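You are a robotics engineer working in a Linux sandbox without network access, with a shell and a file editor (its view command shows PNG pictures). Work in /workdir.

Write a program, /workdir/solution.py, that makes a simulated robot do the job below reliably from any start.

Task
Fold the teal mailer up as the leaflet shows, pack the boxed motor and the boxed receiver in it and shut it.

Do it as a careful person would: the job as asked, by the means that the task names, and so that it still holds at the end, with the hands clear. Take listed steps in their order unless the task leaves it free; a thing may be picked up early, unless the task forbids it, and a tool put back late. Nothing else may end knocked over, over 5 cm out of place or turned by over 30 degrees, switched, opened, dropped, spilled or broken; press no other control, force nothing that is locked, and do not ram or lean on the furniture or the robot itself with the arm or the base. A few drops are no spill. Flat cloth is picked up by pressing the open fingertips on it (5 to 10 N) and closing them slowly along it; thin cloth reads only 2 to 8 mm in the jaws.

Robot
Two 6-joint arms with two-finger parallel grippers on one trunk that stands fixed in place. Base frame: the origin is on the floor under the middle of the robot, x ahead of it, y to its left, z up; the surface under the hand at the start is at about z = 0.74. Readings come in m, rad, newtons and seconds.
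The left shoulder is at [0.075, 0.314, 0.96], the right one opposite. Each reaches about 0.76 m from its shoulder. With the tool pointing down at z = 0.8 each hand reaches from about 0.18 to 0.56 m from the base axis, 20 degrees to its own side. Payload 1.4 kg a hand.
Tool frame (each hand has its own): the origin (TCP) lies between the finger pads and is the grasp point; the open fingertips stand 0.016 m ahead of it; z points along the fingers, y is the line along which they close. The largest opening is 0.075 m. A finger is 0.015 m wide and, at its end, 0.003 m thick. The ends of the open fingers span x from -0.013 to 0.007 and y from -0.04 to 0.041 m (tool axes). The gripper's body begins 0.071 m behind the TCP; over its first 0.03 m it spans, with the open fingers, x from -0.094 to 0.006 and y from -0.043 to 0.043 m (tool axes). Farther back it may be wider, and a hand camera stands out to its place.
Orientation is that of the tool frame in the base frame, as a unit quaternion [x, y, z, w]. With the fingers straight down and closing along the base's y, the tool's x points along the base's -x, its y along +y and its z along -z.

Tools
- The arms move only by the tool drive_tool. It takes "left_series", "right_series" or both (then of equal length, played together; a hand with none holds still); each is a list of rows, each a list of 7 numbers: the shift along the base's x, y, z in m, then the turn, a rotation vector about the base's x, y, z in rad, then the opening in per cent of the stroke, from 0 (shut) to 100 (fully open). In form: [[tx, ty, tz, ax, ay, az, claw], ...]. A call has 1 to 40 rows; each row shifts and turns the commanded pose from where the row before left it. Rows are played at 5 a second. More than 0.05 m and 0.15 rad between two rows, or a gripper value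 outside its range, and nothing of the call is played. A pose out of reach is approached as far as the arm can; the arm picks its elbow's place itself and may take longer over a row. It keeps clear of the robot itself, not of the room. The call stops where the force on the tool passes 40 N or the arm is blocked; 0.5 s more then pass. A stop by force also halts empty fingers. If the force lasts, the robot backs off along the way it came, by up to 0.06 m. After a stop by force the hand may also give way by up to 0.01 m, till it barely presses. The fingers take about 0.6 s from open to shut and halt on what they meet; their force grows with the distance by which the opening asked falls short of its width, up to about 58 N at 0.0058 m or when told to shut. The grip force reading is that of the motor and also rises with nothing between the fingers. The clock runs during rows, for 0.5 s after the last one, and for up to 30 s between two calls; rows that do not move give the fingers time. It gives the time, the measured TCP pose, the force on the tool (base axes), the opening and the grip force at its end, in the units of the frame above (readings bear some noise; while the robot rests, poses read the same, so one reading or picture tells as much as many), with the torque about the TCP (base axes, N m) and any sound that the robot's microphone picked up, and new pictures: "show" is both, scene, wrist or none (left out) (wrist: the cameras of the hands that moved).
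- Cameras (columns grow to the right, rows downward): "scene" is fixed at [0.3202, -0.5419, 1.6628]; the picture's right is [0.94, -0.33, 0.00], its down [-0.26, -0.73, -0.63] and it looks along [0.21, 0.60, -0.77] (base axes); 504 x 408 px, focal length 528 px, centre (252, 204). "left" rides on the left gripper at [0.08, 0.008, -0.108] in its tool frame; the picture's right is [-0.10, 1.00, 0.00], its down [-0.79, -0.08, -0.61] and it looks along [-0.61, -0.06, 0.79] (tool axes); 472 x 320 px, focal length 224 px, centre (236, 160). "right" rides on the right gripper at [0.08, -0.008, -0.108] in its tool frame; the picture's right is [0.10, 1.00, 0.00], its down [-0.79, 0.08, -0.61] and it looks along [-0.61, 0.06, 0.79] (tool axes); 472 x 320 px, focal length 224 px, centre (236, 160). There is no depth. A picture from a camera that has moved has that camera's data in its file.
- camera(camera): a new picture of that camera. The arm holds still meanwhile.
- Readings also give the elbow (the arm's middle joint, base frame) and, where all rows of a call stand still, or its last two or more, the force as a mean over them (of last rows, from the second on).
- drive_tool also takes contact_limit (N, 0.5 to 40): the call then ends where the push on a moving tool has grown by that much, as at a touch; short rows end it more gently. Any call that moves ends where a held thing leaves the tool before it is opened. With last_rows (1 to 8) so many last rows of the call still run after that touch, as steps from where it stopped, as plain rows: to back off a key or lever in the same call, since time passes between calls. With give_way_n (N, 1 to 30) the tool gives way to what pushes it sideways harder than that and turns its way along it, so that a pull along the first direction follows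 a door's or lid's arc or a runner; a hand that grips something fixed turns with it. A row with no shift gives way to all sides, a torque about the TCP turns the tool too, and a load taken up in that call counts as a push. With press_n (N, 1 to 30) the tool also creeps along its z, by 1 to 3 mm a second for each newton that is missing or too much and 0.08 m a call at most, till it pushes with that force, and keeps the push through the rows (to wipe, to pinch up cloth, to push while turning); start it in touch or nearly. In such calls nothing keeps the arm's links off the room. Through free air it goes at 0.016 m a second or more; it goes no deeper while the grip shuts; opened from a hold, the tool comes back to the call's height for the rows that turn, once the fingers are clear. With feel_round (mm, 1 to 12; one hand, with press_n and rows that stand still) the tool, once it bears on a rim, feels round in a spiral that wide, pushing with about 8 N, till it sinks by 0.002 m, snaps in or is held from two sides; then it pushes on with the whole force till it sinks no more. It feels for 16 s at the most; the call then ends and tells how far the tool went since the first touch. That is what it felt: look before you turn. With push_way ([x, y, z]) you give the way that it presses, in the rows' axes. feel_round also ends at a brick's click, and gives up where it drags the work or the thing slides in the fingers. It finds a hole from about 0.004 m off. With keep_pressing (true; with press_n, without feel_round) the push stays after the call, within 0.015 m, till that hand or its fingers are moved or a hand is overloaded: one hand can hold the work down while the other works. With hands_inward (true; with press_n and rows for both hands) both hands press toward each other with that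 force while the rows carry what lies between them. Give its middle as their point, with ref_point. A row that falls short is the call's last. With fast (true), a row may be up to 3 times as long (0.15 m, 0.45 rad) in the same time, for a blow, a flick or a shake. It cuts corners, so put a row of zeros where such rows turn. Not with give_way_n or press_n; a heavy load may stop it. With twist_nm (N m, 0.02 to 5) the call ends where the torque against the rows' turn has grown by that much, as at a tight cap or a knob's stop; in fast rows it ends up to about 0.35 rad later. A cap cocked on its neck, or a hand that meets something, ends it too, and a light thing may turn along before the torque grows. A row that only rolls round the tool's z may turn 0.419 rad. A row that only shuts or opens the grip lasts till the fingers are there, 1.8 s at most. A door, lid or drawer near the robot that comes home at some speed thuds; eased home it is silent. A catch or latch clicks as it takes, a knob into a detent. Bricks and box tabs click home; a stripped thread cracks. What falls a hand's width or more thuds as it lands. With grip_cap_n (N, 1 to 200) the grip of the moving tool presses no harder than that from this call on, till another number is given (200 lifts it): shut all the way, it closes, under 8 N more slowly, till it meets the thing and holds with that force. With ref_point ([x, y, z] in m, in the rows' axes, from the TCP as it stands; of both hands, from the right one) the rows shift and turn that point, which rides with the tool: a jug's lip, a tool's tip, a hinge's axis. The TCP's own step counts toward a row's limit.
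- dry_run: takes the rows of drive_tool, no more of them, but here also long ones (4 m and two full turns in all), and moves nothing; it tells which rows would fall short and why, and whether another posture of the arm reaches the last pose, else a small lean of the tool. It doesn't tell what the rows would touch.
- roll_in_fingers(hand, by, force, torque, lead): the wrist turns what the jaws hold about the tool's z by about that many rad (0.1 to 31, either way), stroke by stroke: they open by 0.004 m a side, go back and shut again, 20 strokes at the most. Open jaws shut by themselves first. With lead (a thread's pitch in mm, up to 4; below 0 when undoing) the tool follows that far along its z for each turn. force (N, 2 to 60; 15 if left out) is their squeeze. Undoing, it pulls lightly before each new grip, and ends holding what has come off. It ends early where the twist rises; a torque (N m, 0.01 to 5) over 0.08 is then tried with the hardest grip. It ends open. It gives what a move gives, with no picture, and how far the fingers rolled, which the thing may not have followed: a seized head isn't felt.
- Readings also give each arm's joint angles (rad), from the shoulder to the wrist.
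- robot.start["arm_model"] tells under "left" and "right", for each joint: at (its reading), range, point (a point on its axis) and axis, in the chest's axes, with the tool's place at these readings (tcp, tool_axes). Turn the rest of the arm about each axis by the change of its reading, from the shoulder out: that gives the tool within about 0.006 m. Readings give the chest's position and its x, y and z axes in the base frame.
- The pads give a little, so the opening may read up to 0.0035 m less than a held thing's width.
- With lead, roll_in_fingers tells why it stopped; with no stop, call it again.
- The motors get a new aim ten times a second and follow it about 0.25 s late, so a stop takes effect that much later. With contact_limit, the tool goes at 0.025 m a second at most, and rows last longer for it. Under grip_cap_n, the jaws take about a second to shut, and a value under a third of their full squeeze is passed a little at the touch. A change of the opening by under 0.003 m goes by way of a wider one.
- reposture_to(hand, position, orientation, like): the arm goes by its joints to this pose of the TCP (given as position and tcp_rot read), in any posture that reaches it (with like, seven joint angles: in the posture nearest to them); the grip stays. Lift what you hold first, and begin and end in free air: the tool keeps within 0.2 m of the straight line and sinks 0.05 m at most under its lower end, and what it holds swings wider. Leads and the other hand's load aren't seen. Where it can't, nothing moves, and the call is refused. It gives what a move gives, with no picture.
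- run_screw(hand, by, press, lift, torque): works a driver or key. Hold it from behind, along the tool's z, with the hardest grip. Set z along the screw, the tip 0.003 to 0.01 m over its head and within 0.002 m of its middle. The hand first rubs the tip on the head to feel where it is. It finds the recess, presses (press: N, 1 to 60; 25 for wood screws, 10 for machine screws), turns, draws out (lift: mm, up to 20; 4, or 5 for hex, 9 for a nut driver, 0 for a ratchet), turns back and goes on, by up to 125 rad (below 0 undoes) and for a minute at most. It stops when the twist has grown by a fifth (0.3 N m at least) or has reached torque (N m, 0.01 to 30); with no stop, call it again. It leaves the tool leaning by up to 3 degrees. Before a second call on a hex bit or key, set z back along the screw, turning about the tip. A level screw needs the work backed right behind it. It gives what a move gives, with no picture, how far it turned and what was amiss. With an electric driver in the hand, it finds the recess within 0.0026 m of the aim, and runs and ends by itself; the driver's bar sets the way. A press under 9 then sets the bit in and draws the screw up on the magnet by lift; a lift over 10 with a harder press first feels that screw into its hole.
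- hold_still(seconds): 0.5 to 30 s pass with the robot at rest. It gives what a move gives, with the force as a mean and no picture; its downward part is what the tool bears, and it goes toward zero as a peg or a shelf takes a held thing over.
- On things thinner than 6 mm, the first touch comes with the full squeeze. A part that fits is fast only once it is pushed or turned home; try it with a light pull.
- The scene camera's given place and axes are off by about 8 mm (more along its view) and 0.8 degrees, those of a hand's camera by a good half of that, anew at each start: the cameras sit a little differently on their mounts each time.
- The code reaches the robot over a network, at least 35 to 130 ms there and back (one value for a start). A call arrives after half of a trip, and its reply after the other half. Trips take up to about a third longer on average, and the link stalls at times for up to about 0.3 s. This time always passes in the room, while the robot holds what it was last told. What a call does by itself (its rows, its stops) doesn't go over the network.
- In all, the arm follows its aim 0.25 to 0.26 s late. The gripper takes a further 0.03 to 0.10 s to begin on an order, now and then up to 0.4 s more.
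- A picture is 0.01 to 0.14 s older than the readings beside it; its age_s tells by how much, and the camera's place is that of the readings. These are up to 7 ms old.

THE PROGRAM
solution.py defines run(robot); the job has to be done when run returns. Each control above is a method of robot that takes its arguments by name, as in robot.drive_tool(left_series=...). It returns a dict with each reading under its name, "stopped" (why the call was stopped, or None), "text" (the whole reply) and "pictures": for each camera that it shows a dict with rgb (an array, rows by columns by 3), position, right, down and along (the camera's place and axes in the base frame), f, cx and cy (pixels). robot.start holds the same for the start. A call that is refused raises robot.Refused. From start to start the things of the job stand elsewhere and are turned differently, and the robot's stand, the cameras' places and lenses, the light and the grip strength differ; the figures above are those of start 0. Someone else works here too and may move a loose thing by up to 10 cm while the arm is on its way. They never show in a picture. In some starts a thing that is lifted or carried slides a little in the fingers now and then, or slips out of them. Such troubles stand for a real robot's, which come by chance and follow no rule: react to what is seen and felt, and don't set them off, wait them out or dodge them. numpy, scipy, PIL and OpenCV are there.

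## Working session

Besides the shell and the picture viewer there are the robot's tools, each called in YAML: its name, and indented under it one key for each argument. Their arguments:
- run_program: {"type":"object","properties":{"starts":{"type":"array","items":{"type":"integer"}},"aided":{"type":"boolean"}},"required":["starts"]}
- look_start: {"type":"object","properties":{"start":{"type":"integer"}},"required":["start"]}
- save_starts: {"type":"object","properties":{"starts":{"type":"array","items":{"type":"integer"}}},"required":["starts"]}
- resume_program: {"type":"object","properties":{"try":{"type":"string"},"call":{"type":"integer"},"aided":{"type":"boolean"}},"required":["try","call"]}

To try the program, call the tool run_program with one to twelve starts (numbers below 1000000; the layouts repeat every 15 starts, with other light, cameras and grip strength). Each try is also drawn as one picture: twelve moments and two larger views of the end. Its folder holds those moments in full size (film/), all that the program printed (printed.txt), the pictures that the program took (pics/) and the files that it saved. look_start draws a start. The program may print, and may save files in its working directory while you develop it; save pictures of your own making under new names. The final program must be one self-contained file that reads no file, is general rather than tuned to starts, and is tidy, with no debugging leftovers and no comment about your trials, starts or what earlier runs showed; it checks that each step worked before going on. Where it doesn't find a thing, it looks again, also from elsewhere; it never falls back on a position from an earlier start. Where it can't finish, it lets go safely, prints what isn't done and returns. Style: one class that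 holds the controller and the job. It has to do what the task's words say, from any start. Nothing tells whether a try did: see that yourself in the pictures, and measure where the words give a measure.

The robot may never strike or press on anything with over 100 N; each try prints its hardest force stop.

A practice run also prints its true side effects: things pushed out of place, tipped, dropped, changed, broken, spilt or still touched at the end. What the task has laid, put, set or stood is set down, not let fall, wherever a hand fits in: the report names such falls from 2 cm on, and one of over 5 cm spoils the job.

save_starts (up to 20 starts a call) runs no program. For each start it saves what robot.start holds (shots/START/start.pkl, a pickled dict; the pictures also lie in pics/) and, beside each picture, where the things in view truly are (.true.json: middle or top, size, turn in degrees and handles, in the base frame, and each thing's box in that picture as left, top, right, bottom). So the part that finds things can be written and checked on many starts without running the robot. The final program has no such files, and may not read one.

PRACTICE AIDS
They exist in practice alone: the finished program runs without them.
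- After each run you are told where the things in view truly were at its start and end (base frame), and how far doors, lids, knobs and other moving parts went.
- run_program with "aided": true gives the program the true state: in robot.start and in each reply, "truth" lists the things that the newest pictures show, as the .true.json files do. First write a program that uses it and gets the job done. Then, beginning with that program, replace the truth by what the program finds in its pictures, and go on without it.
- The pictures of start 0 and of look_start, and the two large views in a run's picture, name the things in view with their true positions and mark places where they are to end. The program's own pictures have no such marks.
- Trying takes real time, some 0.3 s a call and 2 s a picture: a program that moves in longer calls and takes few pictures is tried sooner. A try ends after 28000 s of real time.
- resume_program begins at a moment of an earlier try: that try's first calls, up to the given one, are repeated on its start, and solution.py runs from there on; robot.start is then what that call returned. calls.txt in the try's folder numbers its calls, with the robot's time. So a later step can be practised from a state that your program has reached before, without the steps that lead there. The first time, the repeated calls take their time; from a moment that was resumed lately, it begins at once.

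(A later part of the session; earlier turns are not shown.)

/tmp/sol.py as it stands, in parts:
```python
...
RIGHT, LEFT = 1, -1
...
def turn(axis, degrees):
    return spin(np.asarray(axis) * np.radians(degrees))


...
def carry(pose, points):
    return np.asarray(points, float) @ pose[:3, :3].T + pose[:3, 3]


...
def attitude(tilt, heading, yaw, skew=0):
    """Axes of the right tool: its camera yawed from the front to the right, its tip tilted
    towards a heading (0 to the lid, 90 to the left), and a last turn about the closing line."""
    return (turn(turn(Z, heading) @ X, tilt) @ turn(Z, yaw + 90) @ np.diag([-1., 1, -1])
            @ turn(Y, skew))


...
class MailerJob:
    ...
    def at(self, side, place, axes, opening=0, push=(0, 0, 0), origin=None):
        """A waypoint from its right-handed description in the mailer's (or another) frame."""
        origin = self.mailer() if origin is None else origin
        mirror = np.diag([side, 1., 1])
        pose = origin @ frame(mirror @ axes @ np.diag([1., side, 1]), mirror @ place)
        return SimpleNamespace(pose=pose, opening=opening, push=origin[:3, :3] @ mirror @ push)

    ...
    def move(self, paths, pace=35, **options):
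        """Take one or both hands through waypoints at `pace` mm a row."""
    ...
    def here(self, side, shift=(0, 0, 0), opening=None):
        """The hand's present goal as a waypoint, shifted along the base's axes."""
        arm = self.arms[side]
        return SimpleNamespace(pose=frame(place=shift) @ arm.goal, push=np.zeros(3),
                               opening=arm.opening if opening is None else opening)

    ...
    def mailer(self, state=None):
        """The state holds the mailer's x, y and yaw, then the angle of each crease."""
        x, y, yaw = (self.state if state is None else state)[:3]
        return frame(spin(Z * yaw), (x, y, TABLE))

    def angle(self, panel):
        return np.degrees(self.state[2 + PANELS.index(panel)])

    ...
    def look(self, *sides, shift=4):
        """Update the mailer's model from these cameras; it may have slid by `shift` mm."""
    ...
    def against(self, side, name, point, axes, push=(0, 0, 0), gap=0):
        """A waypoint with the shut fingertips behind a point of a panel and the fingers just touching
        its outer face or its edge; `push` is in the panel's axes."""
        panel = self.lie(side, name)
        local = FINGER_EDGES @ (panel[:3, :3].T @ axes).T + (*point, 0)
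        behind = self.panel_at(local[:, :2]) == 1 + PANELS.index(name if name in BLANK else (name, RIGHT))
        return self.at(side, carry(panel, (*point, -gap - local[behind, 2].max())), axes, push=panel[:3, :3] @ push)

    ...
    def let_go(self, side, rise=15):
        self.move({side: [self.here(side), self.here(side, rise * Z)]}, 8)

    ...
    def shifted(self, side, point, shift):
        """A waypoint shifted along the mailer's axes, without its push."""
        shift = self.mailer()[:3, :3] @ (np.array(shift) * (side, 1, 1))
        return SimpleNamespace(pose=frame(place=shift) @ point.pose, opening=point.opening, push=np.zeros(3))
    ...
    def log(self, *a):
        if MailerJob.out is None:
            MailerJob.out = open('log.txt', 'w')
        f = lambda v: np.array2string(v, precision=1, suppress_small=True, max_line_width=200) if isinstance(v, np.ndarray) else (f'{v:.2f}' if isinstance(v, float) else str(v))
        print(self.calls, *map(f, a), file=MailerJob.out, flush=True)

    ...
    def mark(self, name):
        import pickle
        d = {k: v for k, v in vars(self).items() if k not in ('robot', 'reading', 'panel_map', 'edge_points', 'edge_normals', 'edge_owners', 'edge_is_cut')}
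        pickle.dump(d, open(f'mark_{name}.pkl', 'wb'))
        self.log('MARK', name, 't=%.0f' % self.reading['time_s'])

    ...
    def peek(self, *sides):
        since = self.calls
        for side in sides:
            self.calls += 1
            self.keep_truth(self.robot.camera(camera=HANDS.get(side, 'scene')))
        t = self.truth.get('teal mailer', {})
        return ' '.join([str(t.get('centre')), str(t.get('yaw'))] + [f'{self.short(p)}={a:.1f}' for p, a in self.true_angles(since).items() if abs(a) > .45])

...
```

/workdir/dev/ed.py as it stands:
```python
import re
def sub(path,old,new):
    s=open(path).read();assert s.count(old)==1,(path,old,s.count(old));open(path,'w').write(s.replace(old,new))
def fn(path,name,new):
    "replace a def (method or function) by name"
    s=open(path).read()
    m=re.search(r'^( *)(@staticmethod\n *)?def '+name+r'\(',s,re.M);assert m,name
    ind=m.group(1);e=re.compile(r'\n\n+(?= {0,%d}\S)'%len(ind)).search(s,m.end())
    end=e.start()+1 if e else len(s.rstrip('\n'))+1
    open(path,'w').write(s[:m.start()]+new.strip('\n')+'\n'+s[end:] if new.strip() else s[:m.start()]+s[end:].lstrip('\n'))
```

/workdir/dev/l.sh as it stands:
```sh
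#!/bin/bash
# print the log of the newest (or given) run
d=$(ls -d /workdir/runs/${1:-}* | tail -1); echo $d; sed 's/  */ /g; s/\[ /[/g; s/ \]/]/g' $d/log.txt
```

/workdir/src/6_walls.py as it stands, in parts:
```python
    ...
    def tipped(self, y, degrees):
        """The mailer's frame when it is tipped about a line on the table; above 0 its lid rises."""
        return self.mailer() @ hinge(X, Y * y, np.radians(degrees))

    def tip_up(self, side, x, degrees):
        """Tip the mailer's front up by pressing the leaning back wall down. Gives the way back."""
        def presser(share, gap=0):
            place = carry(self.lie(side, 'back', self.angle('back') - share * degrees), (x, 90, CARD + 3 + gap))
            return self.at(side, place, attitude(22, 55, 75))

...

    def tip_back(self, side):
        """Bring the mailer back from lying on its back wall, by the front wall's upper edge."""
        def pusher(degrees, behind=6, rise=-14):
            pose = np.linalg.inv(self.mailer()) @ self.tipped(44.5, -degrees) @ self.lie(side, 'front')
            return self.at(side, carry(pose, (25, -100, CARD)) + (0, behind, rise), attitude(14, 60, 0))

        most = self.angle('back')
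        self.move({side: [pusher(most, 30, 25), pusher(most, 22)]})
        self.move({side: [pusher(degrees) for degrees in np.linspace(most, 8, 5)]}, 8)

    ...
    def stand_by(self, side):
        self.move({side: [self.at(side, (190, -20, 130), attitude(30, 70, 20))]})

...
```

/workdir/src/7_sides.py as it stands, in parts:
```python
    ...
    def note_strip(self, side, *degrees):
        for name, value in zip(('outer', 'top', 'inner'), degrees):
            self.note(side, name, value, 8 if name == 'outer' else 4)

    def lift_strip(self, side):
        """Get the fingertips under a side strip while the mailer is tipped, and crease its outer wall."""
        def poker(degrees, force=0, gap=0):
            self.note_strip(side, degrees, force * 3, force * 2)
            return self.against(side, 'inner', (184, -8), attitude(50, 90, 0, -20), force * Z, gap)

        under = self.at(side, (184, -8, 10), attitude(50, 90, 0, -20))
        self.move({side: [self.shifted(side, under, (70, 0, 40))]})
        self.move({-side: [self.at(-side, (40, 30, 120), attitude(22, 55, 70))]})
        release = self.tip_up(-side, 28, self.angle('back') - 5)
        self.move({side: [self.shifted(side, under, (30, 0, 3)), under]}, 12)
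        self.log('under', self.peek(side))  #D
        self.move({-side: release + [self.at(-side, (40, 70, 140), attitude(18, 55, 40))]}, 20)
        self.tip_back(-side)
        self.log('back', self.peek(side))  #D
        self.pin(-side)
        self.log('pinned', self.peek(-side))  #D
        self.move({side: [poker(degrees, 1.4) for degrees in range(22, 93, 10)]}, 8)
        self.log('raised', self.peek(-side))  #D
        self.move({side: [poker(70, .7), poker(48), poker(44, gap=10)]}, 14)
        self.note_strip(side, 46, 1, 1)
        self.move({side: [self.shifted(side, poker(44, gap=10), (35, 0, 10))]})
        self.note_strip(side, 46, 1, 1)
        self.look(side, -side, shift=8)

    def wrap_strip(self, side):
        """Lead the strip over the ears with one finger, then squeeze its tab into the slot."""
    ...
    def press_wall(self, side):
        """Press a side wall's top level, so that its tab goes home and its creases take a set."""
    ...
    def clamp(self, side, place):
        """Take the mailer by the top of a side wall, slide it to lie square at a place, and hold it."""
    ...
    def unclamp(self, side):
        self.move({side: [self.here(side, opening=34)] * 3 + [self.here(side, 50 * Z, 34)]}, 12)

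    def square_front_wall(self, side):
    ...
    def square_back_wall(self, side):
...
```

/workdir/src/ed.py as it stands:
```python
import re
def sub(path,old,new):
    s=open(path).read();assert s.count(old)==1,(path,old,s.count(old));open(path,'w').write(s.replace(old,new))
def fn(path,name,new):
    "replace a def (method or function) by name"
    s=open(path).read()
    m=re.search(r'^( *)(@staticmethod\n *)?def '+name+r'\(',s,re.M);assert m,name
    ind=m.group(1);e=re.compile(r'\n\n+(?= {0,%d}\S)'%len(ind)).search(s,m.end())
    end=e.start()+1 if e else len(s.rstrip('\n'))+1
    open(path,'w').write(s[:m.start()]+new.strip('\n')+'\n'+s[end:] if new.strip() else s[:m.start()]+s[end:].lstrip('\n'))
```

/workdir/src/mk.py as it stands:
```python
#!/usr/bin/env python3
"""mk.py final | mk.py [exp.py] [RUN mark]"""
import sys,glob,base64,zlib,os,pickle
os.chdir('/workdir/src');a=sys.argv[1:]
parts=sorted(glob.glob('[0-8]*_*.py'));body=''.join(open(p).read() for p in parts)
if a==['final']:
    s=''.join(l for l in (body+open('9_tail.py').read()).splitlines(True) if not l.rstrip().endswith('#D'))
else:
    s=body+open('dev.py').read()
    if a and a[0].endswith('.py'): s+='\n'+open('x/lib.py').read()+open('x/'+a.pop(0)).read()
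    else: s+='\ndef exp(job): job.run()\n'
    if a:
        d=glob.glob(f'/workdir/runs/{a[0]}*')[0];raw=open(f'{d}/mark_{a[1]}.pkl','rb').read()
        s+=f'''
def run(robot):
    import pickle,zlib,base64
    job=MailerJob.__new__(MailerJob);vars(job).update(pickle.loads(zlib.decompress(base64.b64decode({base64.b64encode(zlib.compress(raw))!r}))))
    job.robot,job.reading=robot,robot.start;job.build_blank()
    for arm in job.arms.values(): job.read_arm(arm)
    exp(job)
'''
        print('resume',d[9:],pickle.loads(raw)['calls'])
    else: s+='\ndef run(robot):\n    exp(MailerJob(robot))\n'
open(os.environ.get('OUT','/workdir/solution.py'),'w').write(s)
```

```bash
cd /workdir/src; python3 - <<'E'
from ed import *
fn('6_walls.py','tip_back','')
fn('6_walls.py','pin','''
    def pin(self, side, tipped=0):
        """Hold the mailer's floor down for the other hand, after bringing it back from being tipped."""
        def finger(degrees, height, back=0, force=0):
            axes = turn(X, -.4 * degrees) @ attitude(14, 60, 0)
            place = carry(np.linalg.inv(self.mailer()) @ self.tipped(44.5, -degrees), (20, 2, height))
            return self.at(side, place - back * axes[:, 2], axes, push=-force * Z)

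        self.move({side: [finger(tipped, 9, 85), finger(tipped, 9, 8)]})
        self.move({side: [finger(degrees, 8) for degrees in np.linspace(tipped, 0, 4)[:4 if tipped else 1]]
                   + [finger(0, 4.5), finger(0, 4.5, force=16)]}, 6)
''')
sub('6_walls.py',"attitude(22, 55, 75))","attitude(14, 45, 85))")
fn('7_sides.py','lift_strip','''
    def lift_strip(self, side):
        """Get the fingertips under a side strip while the mailer is tipped, and crease its outer wall."""
        def poker(degrees, force=0, gap=0):
            self.note_strip(side, degrees, force * 3, force * 2)
            return self.against(side, 'inner', (185, -8), attitude(50, 90, 0, -20), force * Z, gap)

        under = self.at(side, (187, -10, 9), attitude(50, 90, 0, -20))
        self.move({side: [self.shifted(side, under, (70, 0, 90)), self.shifted(side, under, (60, 0, 30))]})
        self.move({-side: [self.at(-side, (40, 50, 140), attitude(14, 45, 70))]})
        release = self.tip_up(-side, 28, self.angle('back') - 5)
        self.move({side: [self.shifted(side, under, (30, 0, 3)), under]}, 12)
        self.log('under', self.peek(side))  #D
        self.move({-side: release + [self.at(-side, (35, 65, 125), attitude(14, 60, 50))]}, 15)
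        self.pin(-side, self.angle('back'))
        self.log('pinned', self.peek(-side))  #D
        self.move({side: [poker(degrees, 1.4) for degrees in range(20, 91, 10)]}, 8)
        self.log('raised', self.peek(-side))  #D
        self.move({side: [poker(70, .7), poker(48), poker(40, gap=10)]}, 14)
        self.move({side: [self.shifted(side, poker(40, gap=10), (45, 0, 15))]})
        self.note_strip(side, 41, 1, 1)
        self.look(side, -side, shift=8)
''')
E
cat > x/a.py <<'E'

def exp(j):
    j.verbose=False
    j.lift_strip(RIGHT);j.let_go(LEFT,110);j.lift_strip(LEFT);j.look(LEFT,shift=8);j.mark('lifted')
    j.wrap_strip(LEFT);j.look(RIGHT,LEFT,shift=8);j.press_wall(LEFT);j.move({RIGHT:[j.at(RIGHT,(260,0,110),attitude(40,90,0,-15))]});j.pin(LEFT);j.look(RIGHT);j.mark('left')
    j.wrap_strip(RIGHT);j.look(RIGHT,LEFT,shift=8);j.press_wall(RIGHT);j.stand_by(RIGHT);j.look(RIGHT,LEFT);j.mark('sides');j.verbose=True
    j.clamp(LEFT,(378,0));j.square_front_wall(RIGHT);j.log(j.peek(RIGHT));j.square_back_wall(RIGHT);j.unclamp(LEFT);j.log(j.peek(RIGHT,LEFT,0));j.look(RIGHT,LEFT);j.mark('square')
E
./mk.py a.py 071 ears; python3 ../dev/sim.py
```

```text
resume runs/071_start11 147
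UNREACH left [-37.18430576  44.22988515 119.91432093] [0.51723072 1.24552325 0.29893332 1.57023391 1.34942764 0.351492  ] 0.00519575350118724
Traceback (most recent call last):
  File "/workdir/solution.py", line 1039, in lift_strip
    self.pin(-side, self.angle('back'))
    ~~~~~~~~^^^^^^^^^^^^^^^^^^^^^^^^^^^
  File "/workdir/solution.py", line 1006, in pin
    self.move({side: [finger(tipped, 9, 85), finger(tipped, 9, 8)]})
    ~~~~~~~~~^^^^^^^^^^^^^^^^^^^^^^^^^^^^^^^^^^^^^^^^^^^^^^^^^^^^^^^
  File "/workdir/solution.py", line 289, in move
    plans = {side: self.plan(self.arms[side], path, pace) for side, path in paths.items()}
                   ~~~~~~~~~^^^^^^^^^^^^^^^^^^^^^^^^^^^^^
  File "/workdir/solution.py", line 272, in plan
    joints = self.joints_for(arm, pose, after.wanted)
  File "/workdir/solution.py", line 236, in joints_for
    raise Failed(f'the {arm.name} hand cannot reach its place')
<run_path>.Failed: the left hand cannot reach its place
```

```bash
cd /workdir/src; python3 - <<'E'
from ed import *
fn('6_walls.py','pin','''
    def pin(self, side, tipped=0):
        """Hold the mailer's floor down for the other hand, after bringing it back from being tipped."""
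        def finger(degrees, height, shift=(0, 0, 0), lean=.33, force=0):
            place = carry(np.linalg.inv(self.mailer()) @ self.tipped(44.5, -degrees), (20, 2, height))
            return self.at(side, place + shift, turn(X, -lean * degrees) @ attitude(14, 60, 0), push=-force * Z)

        self.move({side: [finger(tipped, 9, (12, .6 * tipped - 8, 75), 0), finger(tipped, 17)]})
        self.move({side: [finger(degrees, 8) for degrees in np.linspace(tipped, 0, 4)[:4 if tipped else 1]]
                   + [finger(0, 4.5), finger(0, 4.5, force=16)]}, 6)
''')
E
./mk.py a.py 071 ears; python3 ../dev/sim.py
```

```text
resume runs/071_start11 147
176 ['exp:1338', 'wrap_strip:1069', 'let_go:831'] AIMGAP 22@15/16
201 ['exp:1339', 'wrap_strip:1069', 'let_go:831'] GAP 11@8/16 AIMGAP 10@15/16
223 ['run:1347', 'exp:1340', 'square_front_wall:1118'] AIMGAP 18@2/8
ok t=230
```

```bash
cd /workdir/src; python3 - <<'E'
from ed import *
fn('5_tools.py','let_go','''
    def let_go(self, side, back=15):
        self.move({side: [self.here(side), self.here(side, 6 * Z),
                          self.here(side, -back * self.arms[side].goal[:3, 2])]}, 12)
''')
E
./mk.py a.py 071 ears; python3 ../dev/sim.py
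```

```text
resume runs/071_start11 147
201 ['exp:1340', 'wrap_strip:1070', 'let_go:831'] AIMGAP 10@6/15
223 ['run:1348', 'exp:1341', 'square_front_wall:1119'] AIMGAP 18@2/8
ok t=229
```

resume_program:
  try: "runs/071_start11"
  call: 147
  aided: true

```text
start 11: the program crashed; ended at 424 s after 75 calls; force stops 1, the hardest at 40 N; side effects: mb box is still touched; picture: runs/077_start11/film.png
truly, at the start (base frame, m): teal mailer middle [0.485, -0.05, 0.741], turned -88.0 degrees; boxed motor middle [0.521, 0.229, 0.75], turned -107.0 degrees; teal mailer inside top [0.489, -0.05, 0.743], turned -88.0 degrees; boxed receiver middle [0.601, -0.247, 0.748], turned -136.0 degrees; stubby aerial middle [0.418, 0.51, 0.761], turned -90.0 degrees; pink drone battery middle [0.42, 0.42, 0.753], turned -93.0 degrees; red thumb nut middle [0.416, -0.503, 0.747], turned -90.0 degrees; red thumb nut middle [0.416, -0.555, 0.747], turned -90.0 degrees; purple thumb nut middle [0.418, 0.563, 0.748], turned -90.0 degrees; guard post middle [0.49, -0.515, 0.784], turned -90.0 degrees; guard post middle [0.49, -0.56, 0.784], turned -90.0 degrees; brass spacer block middle [0.416, -0.635, 0.746], turned -87.0 degrees; guard post middle [0.49, -0.605, 0.784], turned -90.0 degrees; yellow push-on propeller middle [0.548, 0.408, 0.748], turned -39.0 degrees; red push-on propeller middle [0.548, 0.533, 0.748], turned -70.0 degrees; top plate middle [0.418, 0.725, 0.746], turned -88.0 degrees
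truly, at the end (base frame, m): teal mailer middle [0.4, -0.022, 0.741], turned -90.0 degrees; boxed motor middle [0.521, 0.23, 0.75], turned -107.0 degrees; teal mailer inside top [0.404, -0.022, 0.743], turned -90.0 degrees; boxed receiver middle [0.601, -0.247, 0.748], turned -136.0 degrees; teal mailer left inner wall middle [0.399, 0.055, 0.771], turned to 88.0 degrees (shut 90.0, open 0.0); teal mailer left outer wall middle [0.399, 0.062, 0.77], turned to 88.8 degrees (shut 90.0, open 0.0); teal mailer front wall middle [0.343, -0.022, 0.767], turned to 63.1 degrees (shut 90.0, open 0.0); teal mailer left wall top middle [0.399, 0.059, 0.798], turned to 91.3 degrees (shut 90.0, open 0.0); teal mailer left front ear middle [0.36, 0.058, 0.774], turned to 88.7 degrees (shut 90.0, open 0.0); teal mailer back wall middle [0.465, -0.021, 0.761], turned to 43.0 degrees (shut 90.0, open 0.0); teal mailer left back ear middle [0.451, 0.059, 0.774], turned to 88.4 degrees (shut 90.0, open 0.0); teal mailer right inner wall middle [0.401, -0.18, 0.793], turned to 1.0 degrees (shut 90.0, open 0.0); teal mailer right wall top middle [0.401, -0.155, 0.775], turned to 0.8 degrees (shut 90.0, open 0.0); teal mailer lid middle [0.514, -0.021, 0.813], turned to 6.7 degrees (shut 90.0, open 0.0); teal mailer right front ear middle [0.357, -0.114, 0.772], turned to 51.2 degrees (shut 90.0, open 0.0); teal mailer right back ear middle [0.454, -0.112, 0.771], turned to 53.6 degrees (shut 90.0, open 0.0)
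truly, parts that move: teal mailer right front ear turns from 90 (shut) to 0 (open) degrees: 0 at the start, -0.5 to 101.5 on the way, 51.2 at the end; teal mailer front wall turns from 90 (shut) to 0 (open) degrees: 55.2 at the start, 55.2 to 134.5 on the way, 63.1 at the end; teal mailer left lid wing turns from 90 (shut) to 0 (open) degrees: 0.1 at the start, 0 to 0.1 on the way, 0 at the end; teal mailer left back ear turns from 90 (shut) to 0 (open) degrees: 0 at the start, 0 to 109.8 on the way, 88.4 at the end; teal mailer left wall top turns from 90 (shut) to 0 (open) degrees: -0 at the start, -0 to 98.8 on the way, 91.3 at the end; teal mailer right outer wall turns from 90 (shut) to 0 (open) degrees: 0.3 at the start, 0.1 to 84.1 on the way, 33.8 at the end; teal mailer left inner wall turns from 90 (shut) to 0 (open) degrees: -0 at the start, -0 to 94.3 on the way, 88 at the end; teal mailer left outer wall turns from 90 (shut) to 0 (open) degrees: 0.4 at the start, 0.1 to 93 on the way, 88.8 at the end
Traceback (most recent call last):
  File "solution.py", line 1348, in run
    exp(job)
    ~~~^^^^^
  File "solution.py", line 1340, in exp
    j.wrap_strip(RIGHT);j.look(RIGHT,LEFT,shift=8);j.press_wall(RIGHT);j.stand_by(RIGHT);j.look(RIGHT,LEFT);j.mark('sides');j.verbose=True
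    ~~~~~~~~~~~~^^^^^^^
  File "solution.py", line 1063, in wrap_strip
    self.move({side: [start]}, 10)
    ~~~~~~~~~^^^^^^^^^^^^^^^^^^^^^
  File "solution.py", line 309, in move
    raise Failed('an arm was stopped on its way')
<run_path>.Failed: an arm was stopped on its way
```

```bash
cd /workdir; dev/l.sh | cut -c1-220
```

```text
/workdir/runs/077_start11
153 under [0.424, -0.017, 0.774] -89.0 front=74.7 back=45.4 lid=7.0 Rfe=50.2 Rbe=53.9 Lfe=51.3 Lbe=54.6
157 pinned [0.41, -0.016, 0.741] -87.0 front=74.5 back=44.3 lid=7.0 Rfe=50.2 Rbe=53.9 Ro=7.4 Rt=3.9 Ri=3.4 Lfe=51.2 Lbe=54.6 Lo=0.9
159 raised [0.409, -0.016, 0.741] -87.0 front=63.1 back=43.4 lid=7.0 Rfe=86.2 Rbe=84.7 Ro=84.1 Rt=9.3 Ri=8.1 Lfe=51.2 Lbe=54.6 Lo=0.9
163 LOOK [1, -1] 0.82/267 [406.1 -2.7] -84.7 d [-1.6 0.5] front=65(64) back=43(43) lid=7(7) Rfe=56(56) Rbe=54~3(54) Ro=37(38) Ri=3~3(1) Lfe=51(51) Lbe=53(54)
170 under [0.422, -0.015, 0.772] -87.0 front=64.7 back=43.2 lid=6.6 Rfe=55.3 Rbe=53.9 Ro=36.6 Rt=1.2 Lbe=54.5 Lo=0.6
174 pinned [0.41, -0.017, 0.741] -88.0 front=64.7 back=43.2 lid=6.6 Rfe=55.0 Rbe=53.9 Ro=36.2 Rt=1.2 Lfe=51.2 Lbe=54.5 Lo=6.2 Lt=3.3 Li=2.8
176 raised [0.41, -0.017, 0.741] -88.0 front=62.8 back=43.0 lid=6.6 Rfe=53.5 Rbe=53.9 Ro=36.2 Rt=1.2 Lfe=86.7 Lbe=85.4 Lo=85.0 Lt=8.8 Li=7.7
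180 LOOK [-1, 1] 0.73/249 [408.7 -2.8] -86.0 d [2.6 -0.1] front=63(63) back=43(43) lid=7(7) Rfe=53(53) Rbe=52(54) Ro=36(36) Ri=3~3 Lfe=56(56) Lbe=55(55) Lo=38(38) Li=3~3(1)
181 LOOK [-1] 0.65/160 [410.9 -5.5] -86.5 d [2.2 -2.7] front=63(63) back=43(43) lid=7(7) Rfe=53(53) Rbe=54(54) Ro=36(36) Ri=3~3 Lfe=56(56) Lbe=55(55) Lo=39(38)
181 MARK lifted t=345
185 (90, 75, 10) [0.41, -0.017, 0.741] -88.0 front=62.8 back=43.0 Rfe=53.3 Rbe=53.9 Ro=36.0 Rt=1.2 Lfe=95.9 Lbe=93.6 Lo=93.0 Lt=68.5 Li=12.4
187 (88, 90, 60) [0.41, -0.017, 0.741] -88.0 front=62.8 back=42.9 Rfe=53.3 Rbe=53.9 Ro=35.9 Rt=1.2 Lfe=87.6 Lbe=86.9 Lo=87.0 Lt=96.4 Li=48.2
191 ready [0.409, -0.008, 0.741] -89.0 front=62.9 back=43.0 Rfe=53.0 Rbe=53.8 Ro=35.6 Rt=1.1 Ri=1.2 Lfe=87.9 Lbe=87.2 Lo=87.3 Lt=97.3 Li=49.6
193 l [71.6 5.2 21.6] e [-4.9 3.2 -4.4] F [1.5 -2.1 4.] w17 stopped in row 2 (left hand): the held thing left the tool; the commanded pose is now the measured one
195 l [85.1 -6.6 6.6] e [5.6 -8.6 -8.4] F [0. -0.1 -1.5] w13 heard: click
196 13 [0.407, -0.017, 0.741] -90.0 front=63.0 back=43.0 Rfe=52.0 Rbe=53.7 Ro=34.6 Rt=0.9 Ri=1.0 Lfe=88.8 Lbe=88.5 Lo=89.0 Lt=86.4 Li=93.4
199 11.50 [0.402, -0.017, 0.741] -90.0 front=63.0 back=43.0 Rfe=51.8 Rbe=53.7 Ro=34.4 Rt=0.9 Ri=1.0 Lfe=88.9 Lbe=88.7 Lo=89.1 Lt=90.8 Li=89.7
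202 10 [0.399, -0.018, 0.741] -90.0 front=63.1 back=43.0 Rfe=51.4 Rbe=53.6 Ro=34.0 Rt=0.9 Ri=1.0 Lfe=90.4 Lbe=90.4 Lo=90.7 Lt=91.2 Li=89.4
205 8 [0.4, -0.021, 0.741] -90.0 front=63.1 back=43.0 Rfe=51.3 Rbe=53.6 Ro=33.8 Rt=0.8 Ri=1.0 Lfe=90.4 Lbe=90.3 Lo=90.6 Lt=90.9 Li=89.7
207 open [0.4, -0.022, 0.741] -89.0 front=63.1 back=43.0 Rfe=51.3 Rbe=53.6 Ro=33.8 Rt=0.8 Ri=1.0 Lfe=88.7 Lbe=88.4 Lo=88.8 Lt=90.3 Li=89.0
210 LOOK [1, -1] 0.85/298 [400.9 -6.3] -87.2 d [-10. -0.7] front=63 back=43 lid=7 Rfe=52(51) Rbe=54(54) Ro=34(34) Lfe=89(89) Lbe=88(88) Lo=92(89) Lt=90~4(90) Li=89~4(89)
213 pressed [0.4, -0.022, 0.742] -90.0 front=63.1 Rfe=51.3 Rbe=53.6 Ro=33.8 Rt=0.8 Ri=1.0 Lfe=88.7 Lbe=88.4 Lo=88.8 Lt=91.1 Li=88.2
216 free [0.4, -0.022, 0.741] -90.0 Rfe=51.2 Rbe=53.6 Ro=33.8 Rt=0.8 Ri=1.0 Lfe=88.6 Lbe=88.4 Lo=88.8 Lt=91.3 Li=88.0
220 LOOK [1] 0.94/126 [400.5 -5.2] -87.0 d [-0.4 1.] front=63(63) back=43(43) lid=7(7) Rfe=51(51) Rbe=54(54) Ro=34(34) Lfe=89(89) Lbe=88(88) Lo=89~8(89) Lt=91~4(91) Li=88~4(88)
220 MARK left t=421
222 r [224.7 2.4 25.7] e [31.1 0.4 -7.] F [-18.8 10.6 -16.1] w58 stopped in row 3 (right hand): the force on the tool passed its limit at 40 N (the readings are from after the stop); the commanded pose is now the measure
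```

```bash
cd /workdir; ls src src/x dev; wc -l src/*.py
```

```text
dev:
a1.py
a2.py
a3.py
a4.py
a5.py
a6.py
a7.py
a8.py
arm.py
d1.py
d2.py
d3.py
d4.py
d5.py
d6.py
des.py
e1.py
e2.py
e3.py
e4.py
e5.py
e6.py
e7.py
ed.py
f1.py
f2.py
f3.py
fits.pkl
kin.py
l.sh
lib0.py
lib1.py
mk.sh
mont.py
o1.py
o2.py
opt.py
poses.pkl
sim.py
t1.py
util.py
v.py

src:
0_head.py
1_arm.py
2_see.py
3_cal.py
4_lay.py
5_tools.py
6_walls.py
7_sides.py
9_tail.py
dev.py
ed.py
mk.py
x

src/x:
a.py
b.py
lib.py
  151 src/0_head.py
  193 src/1_arm.py
  298 src/2_see.py
  114 src/3_cal.py
   42 src/4_lay.py
   69 src/5_tools.py
  152 src/6_walls.py
  126 src/7_sides.py
    3 src/9_tail.py
  104 src/dev.py
   10 src/ed.py
   24 src/mk.py
 1286 total
```

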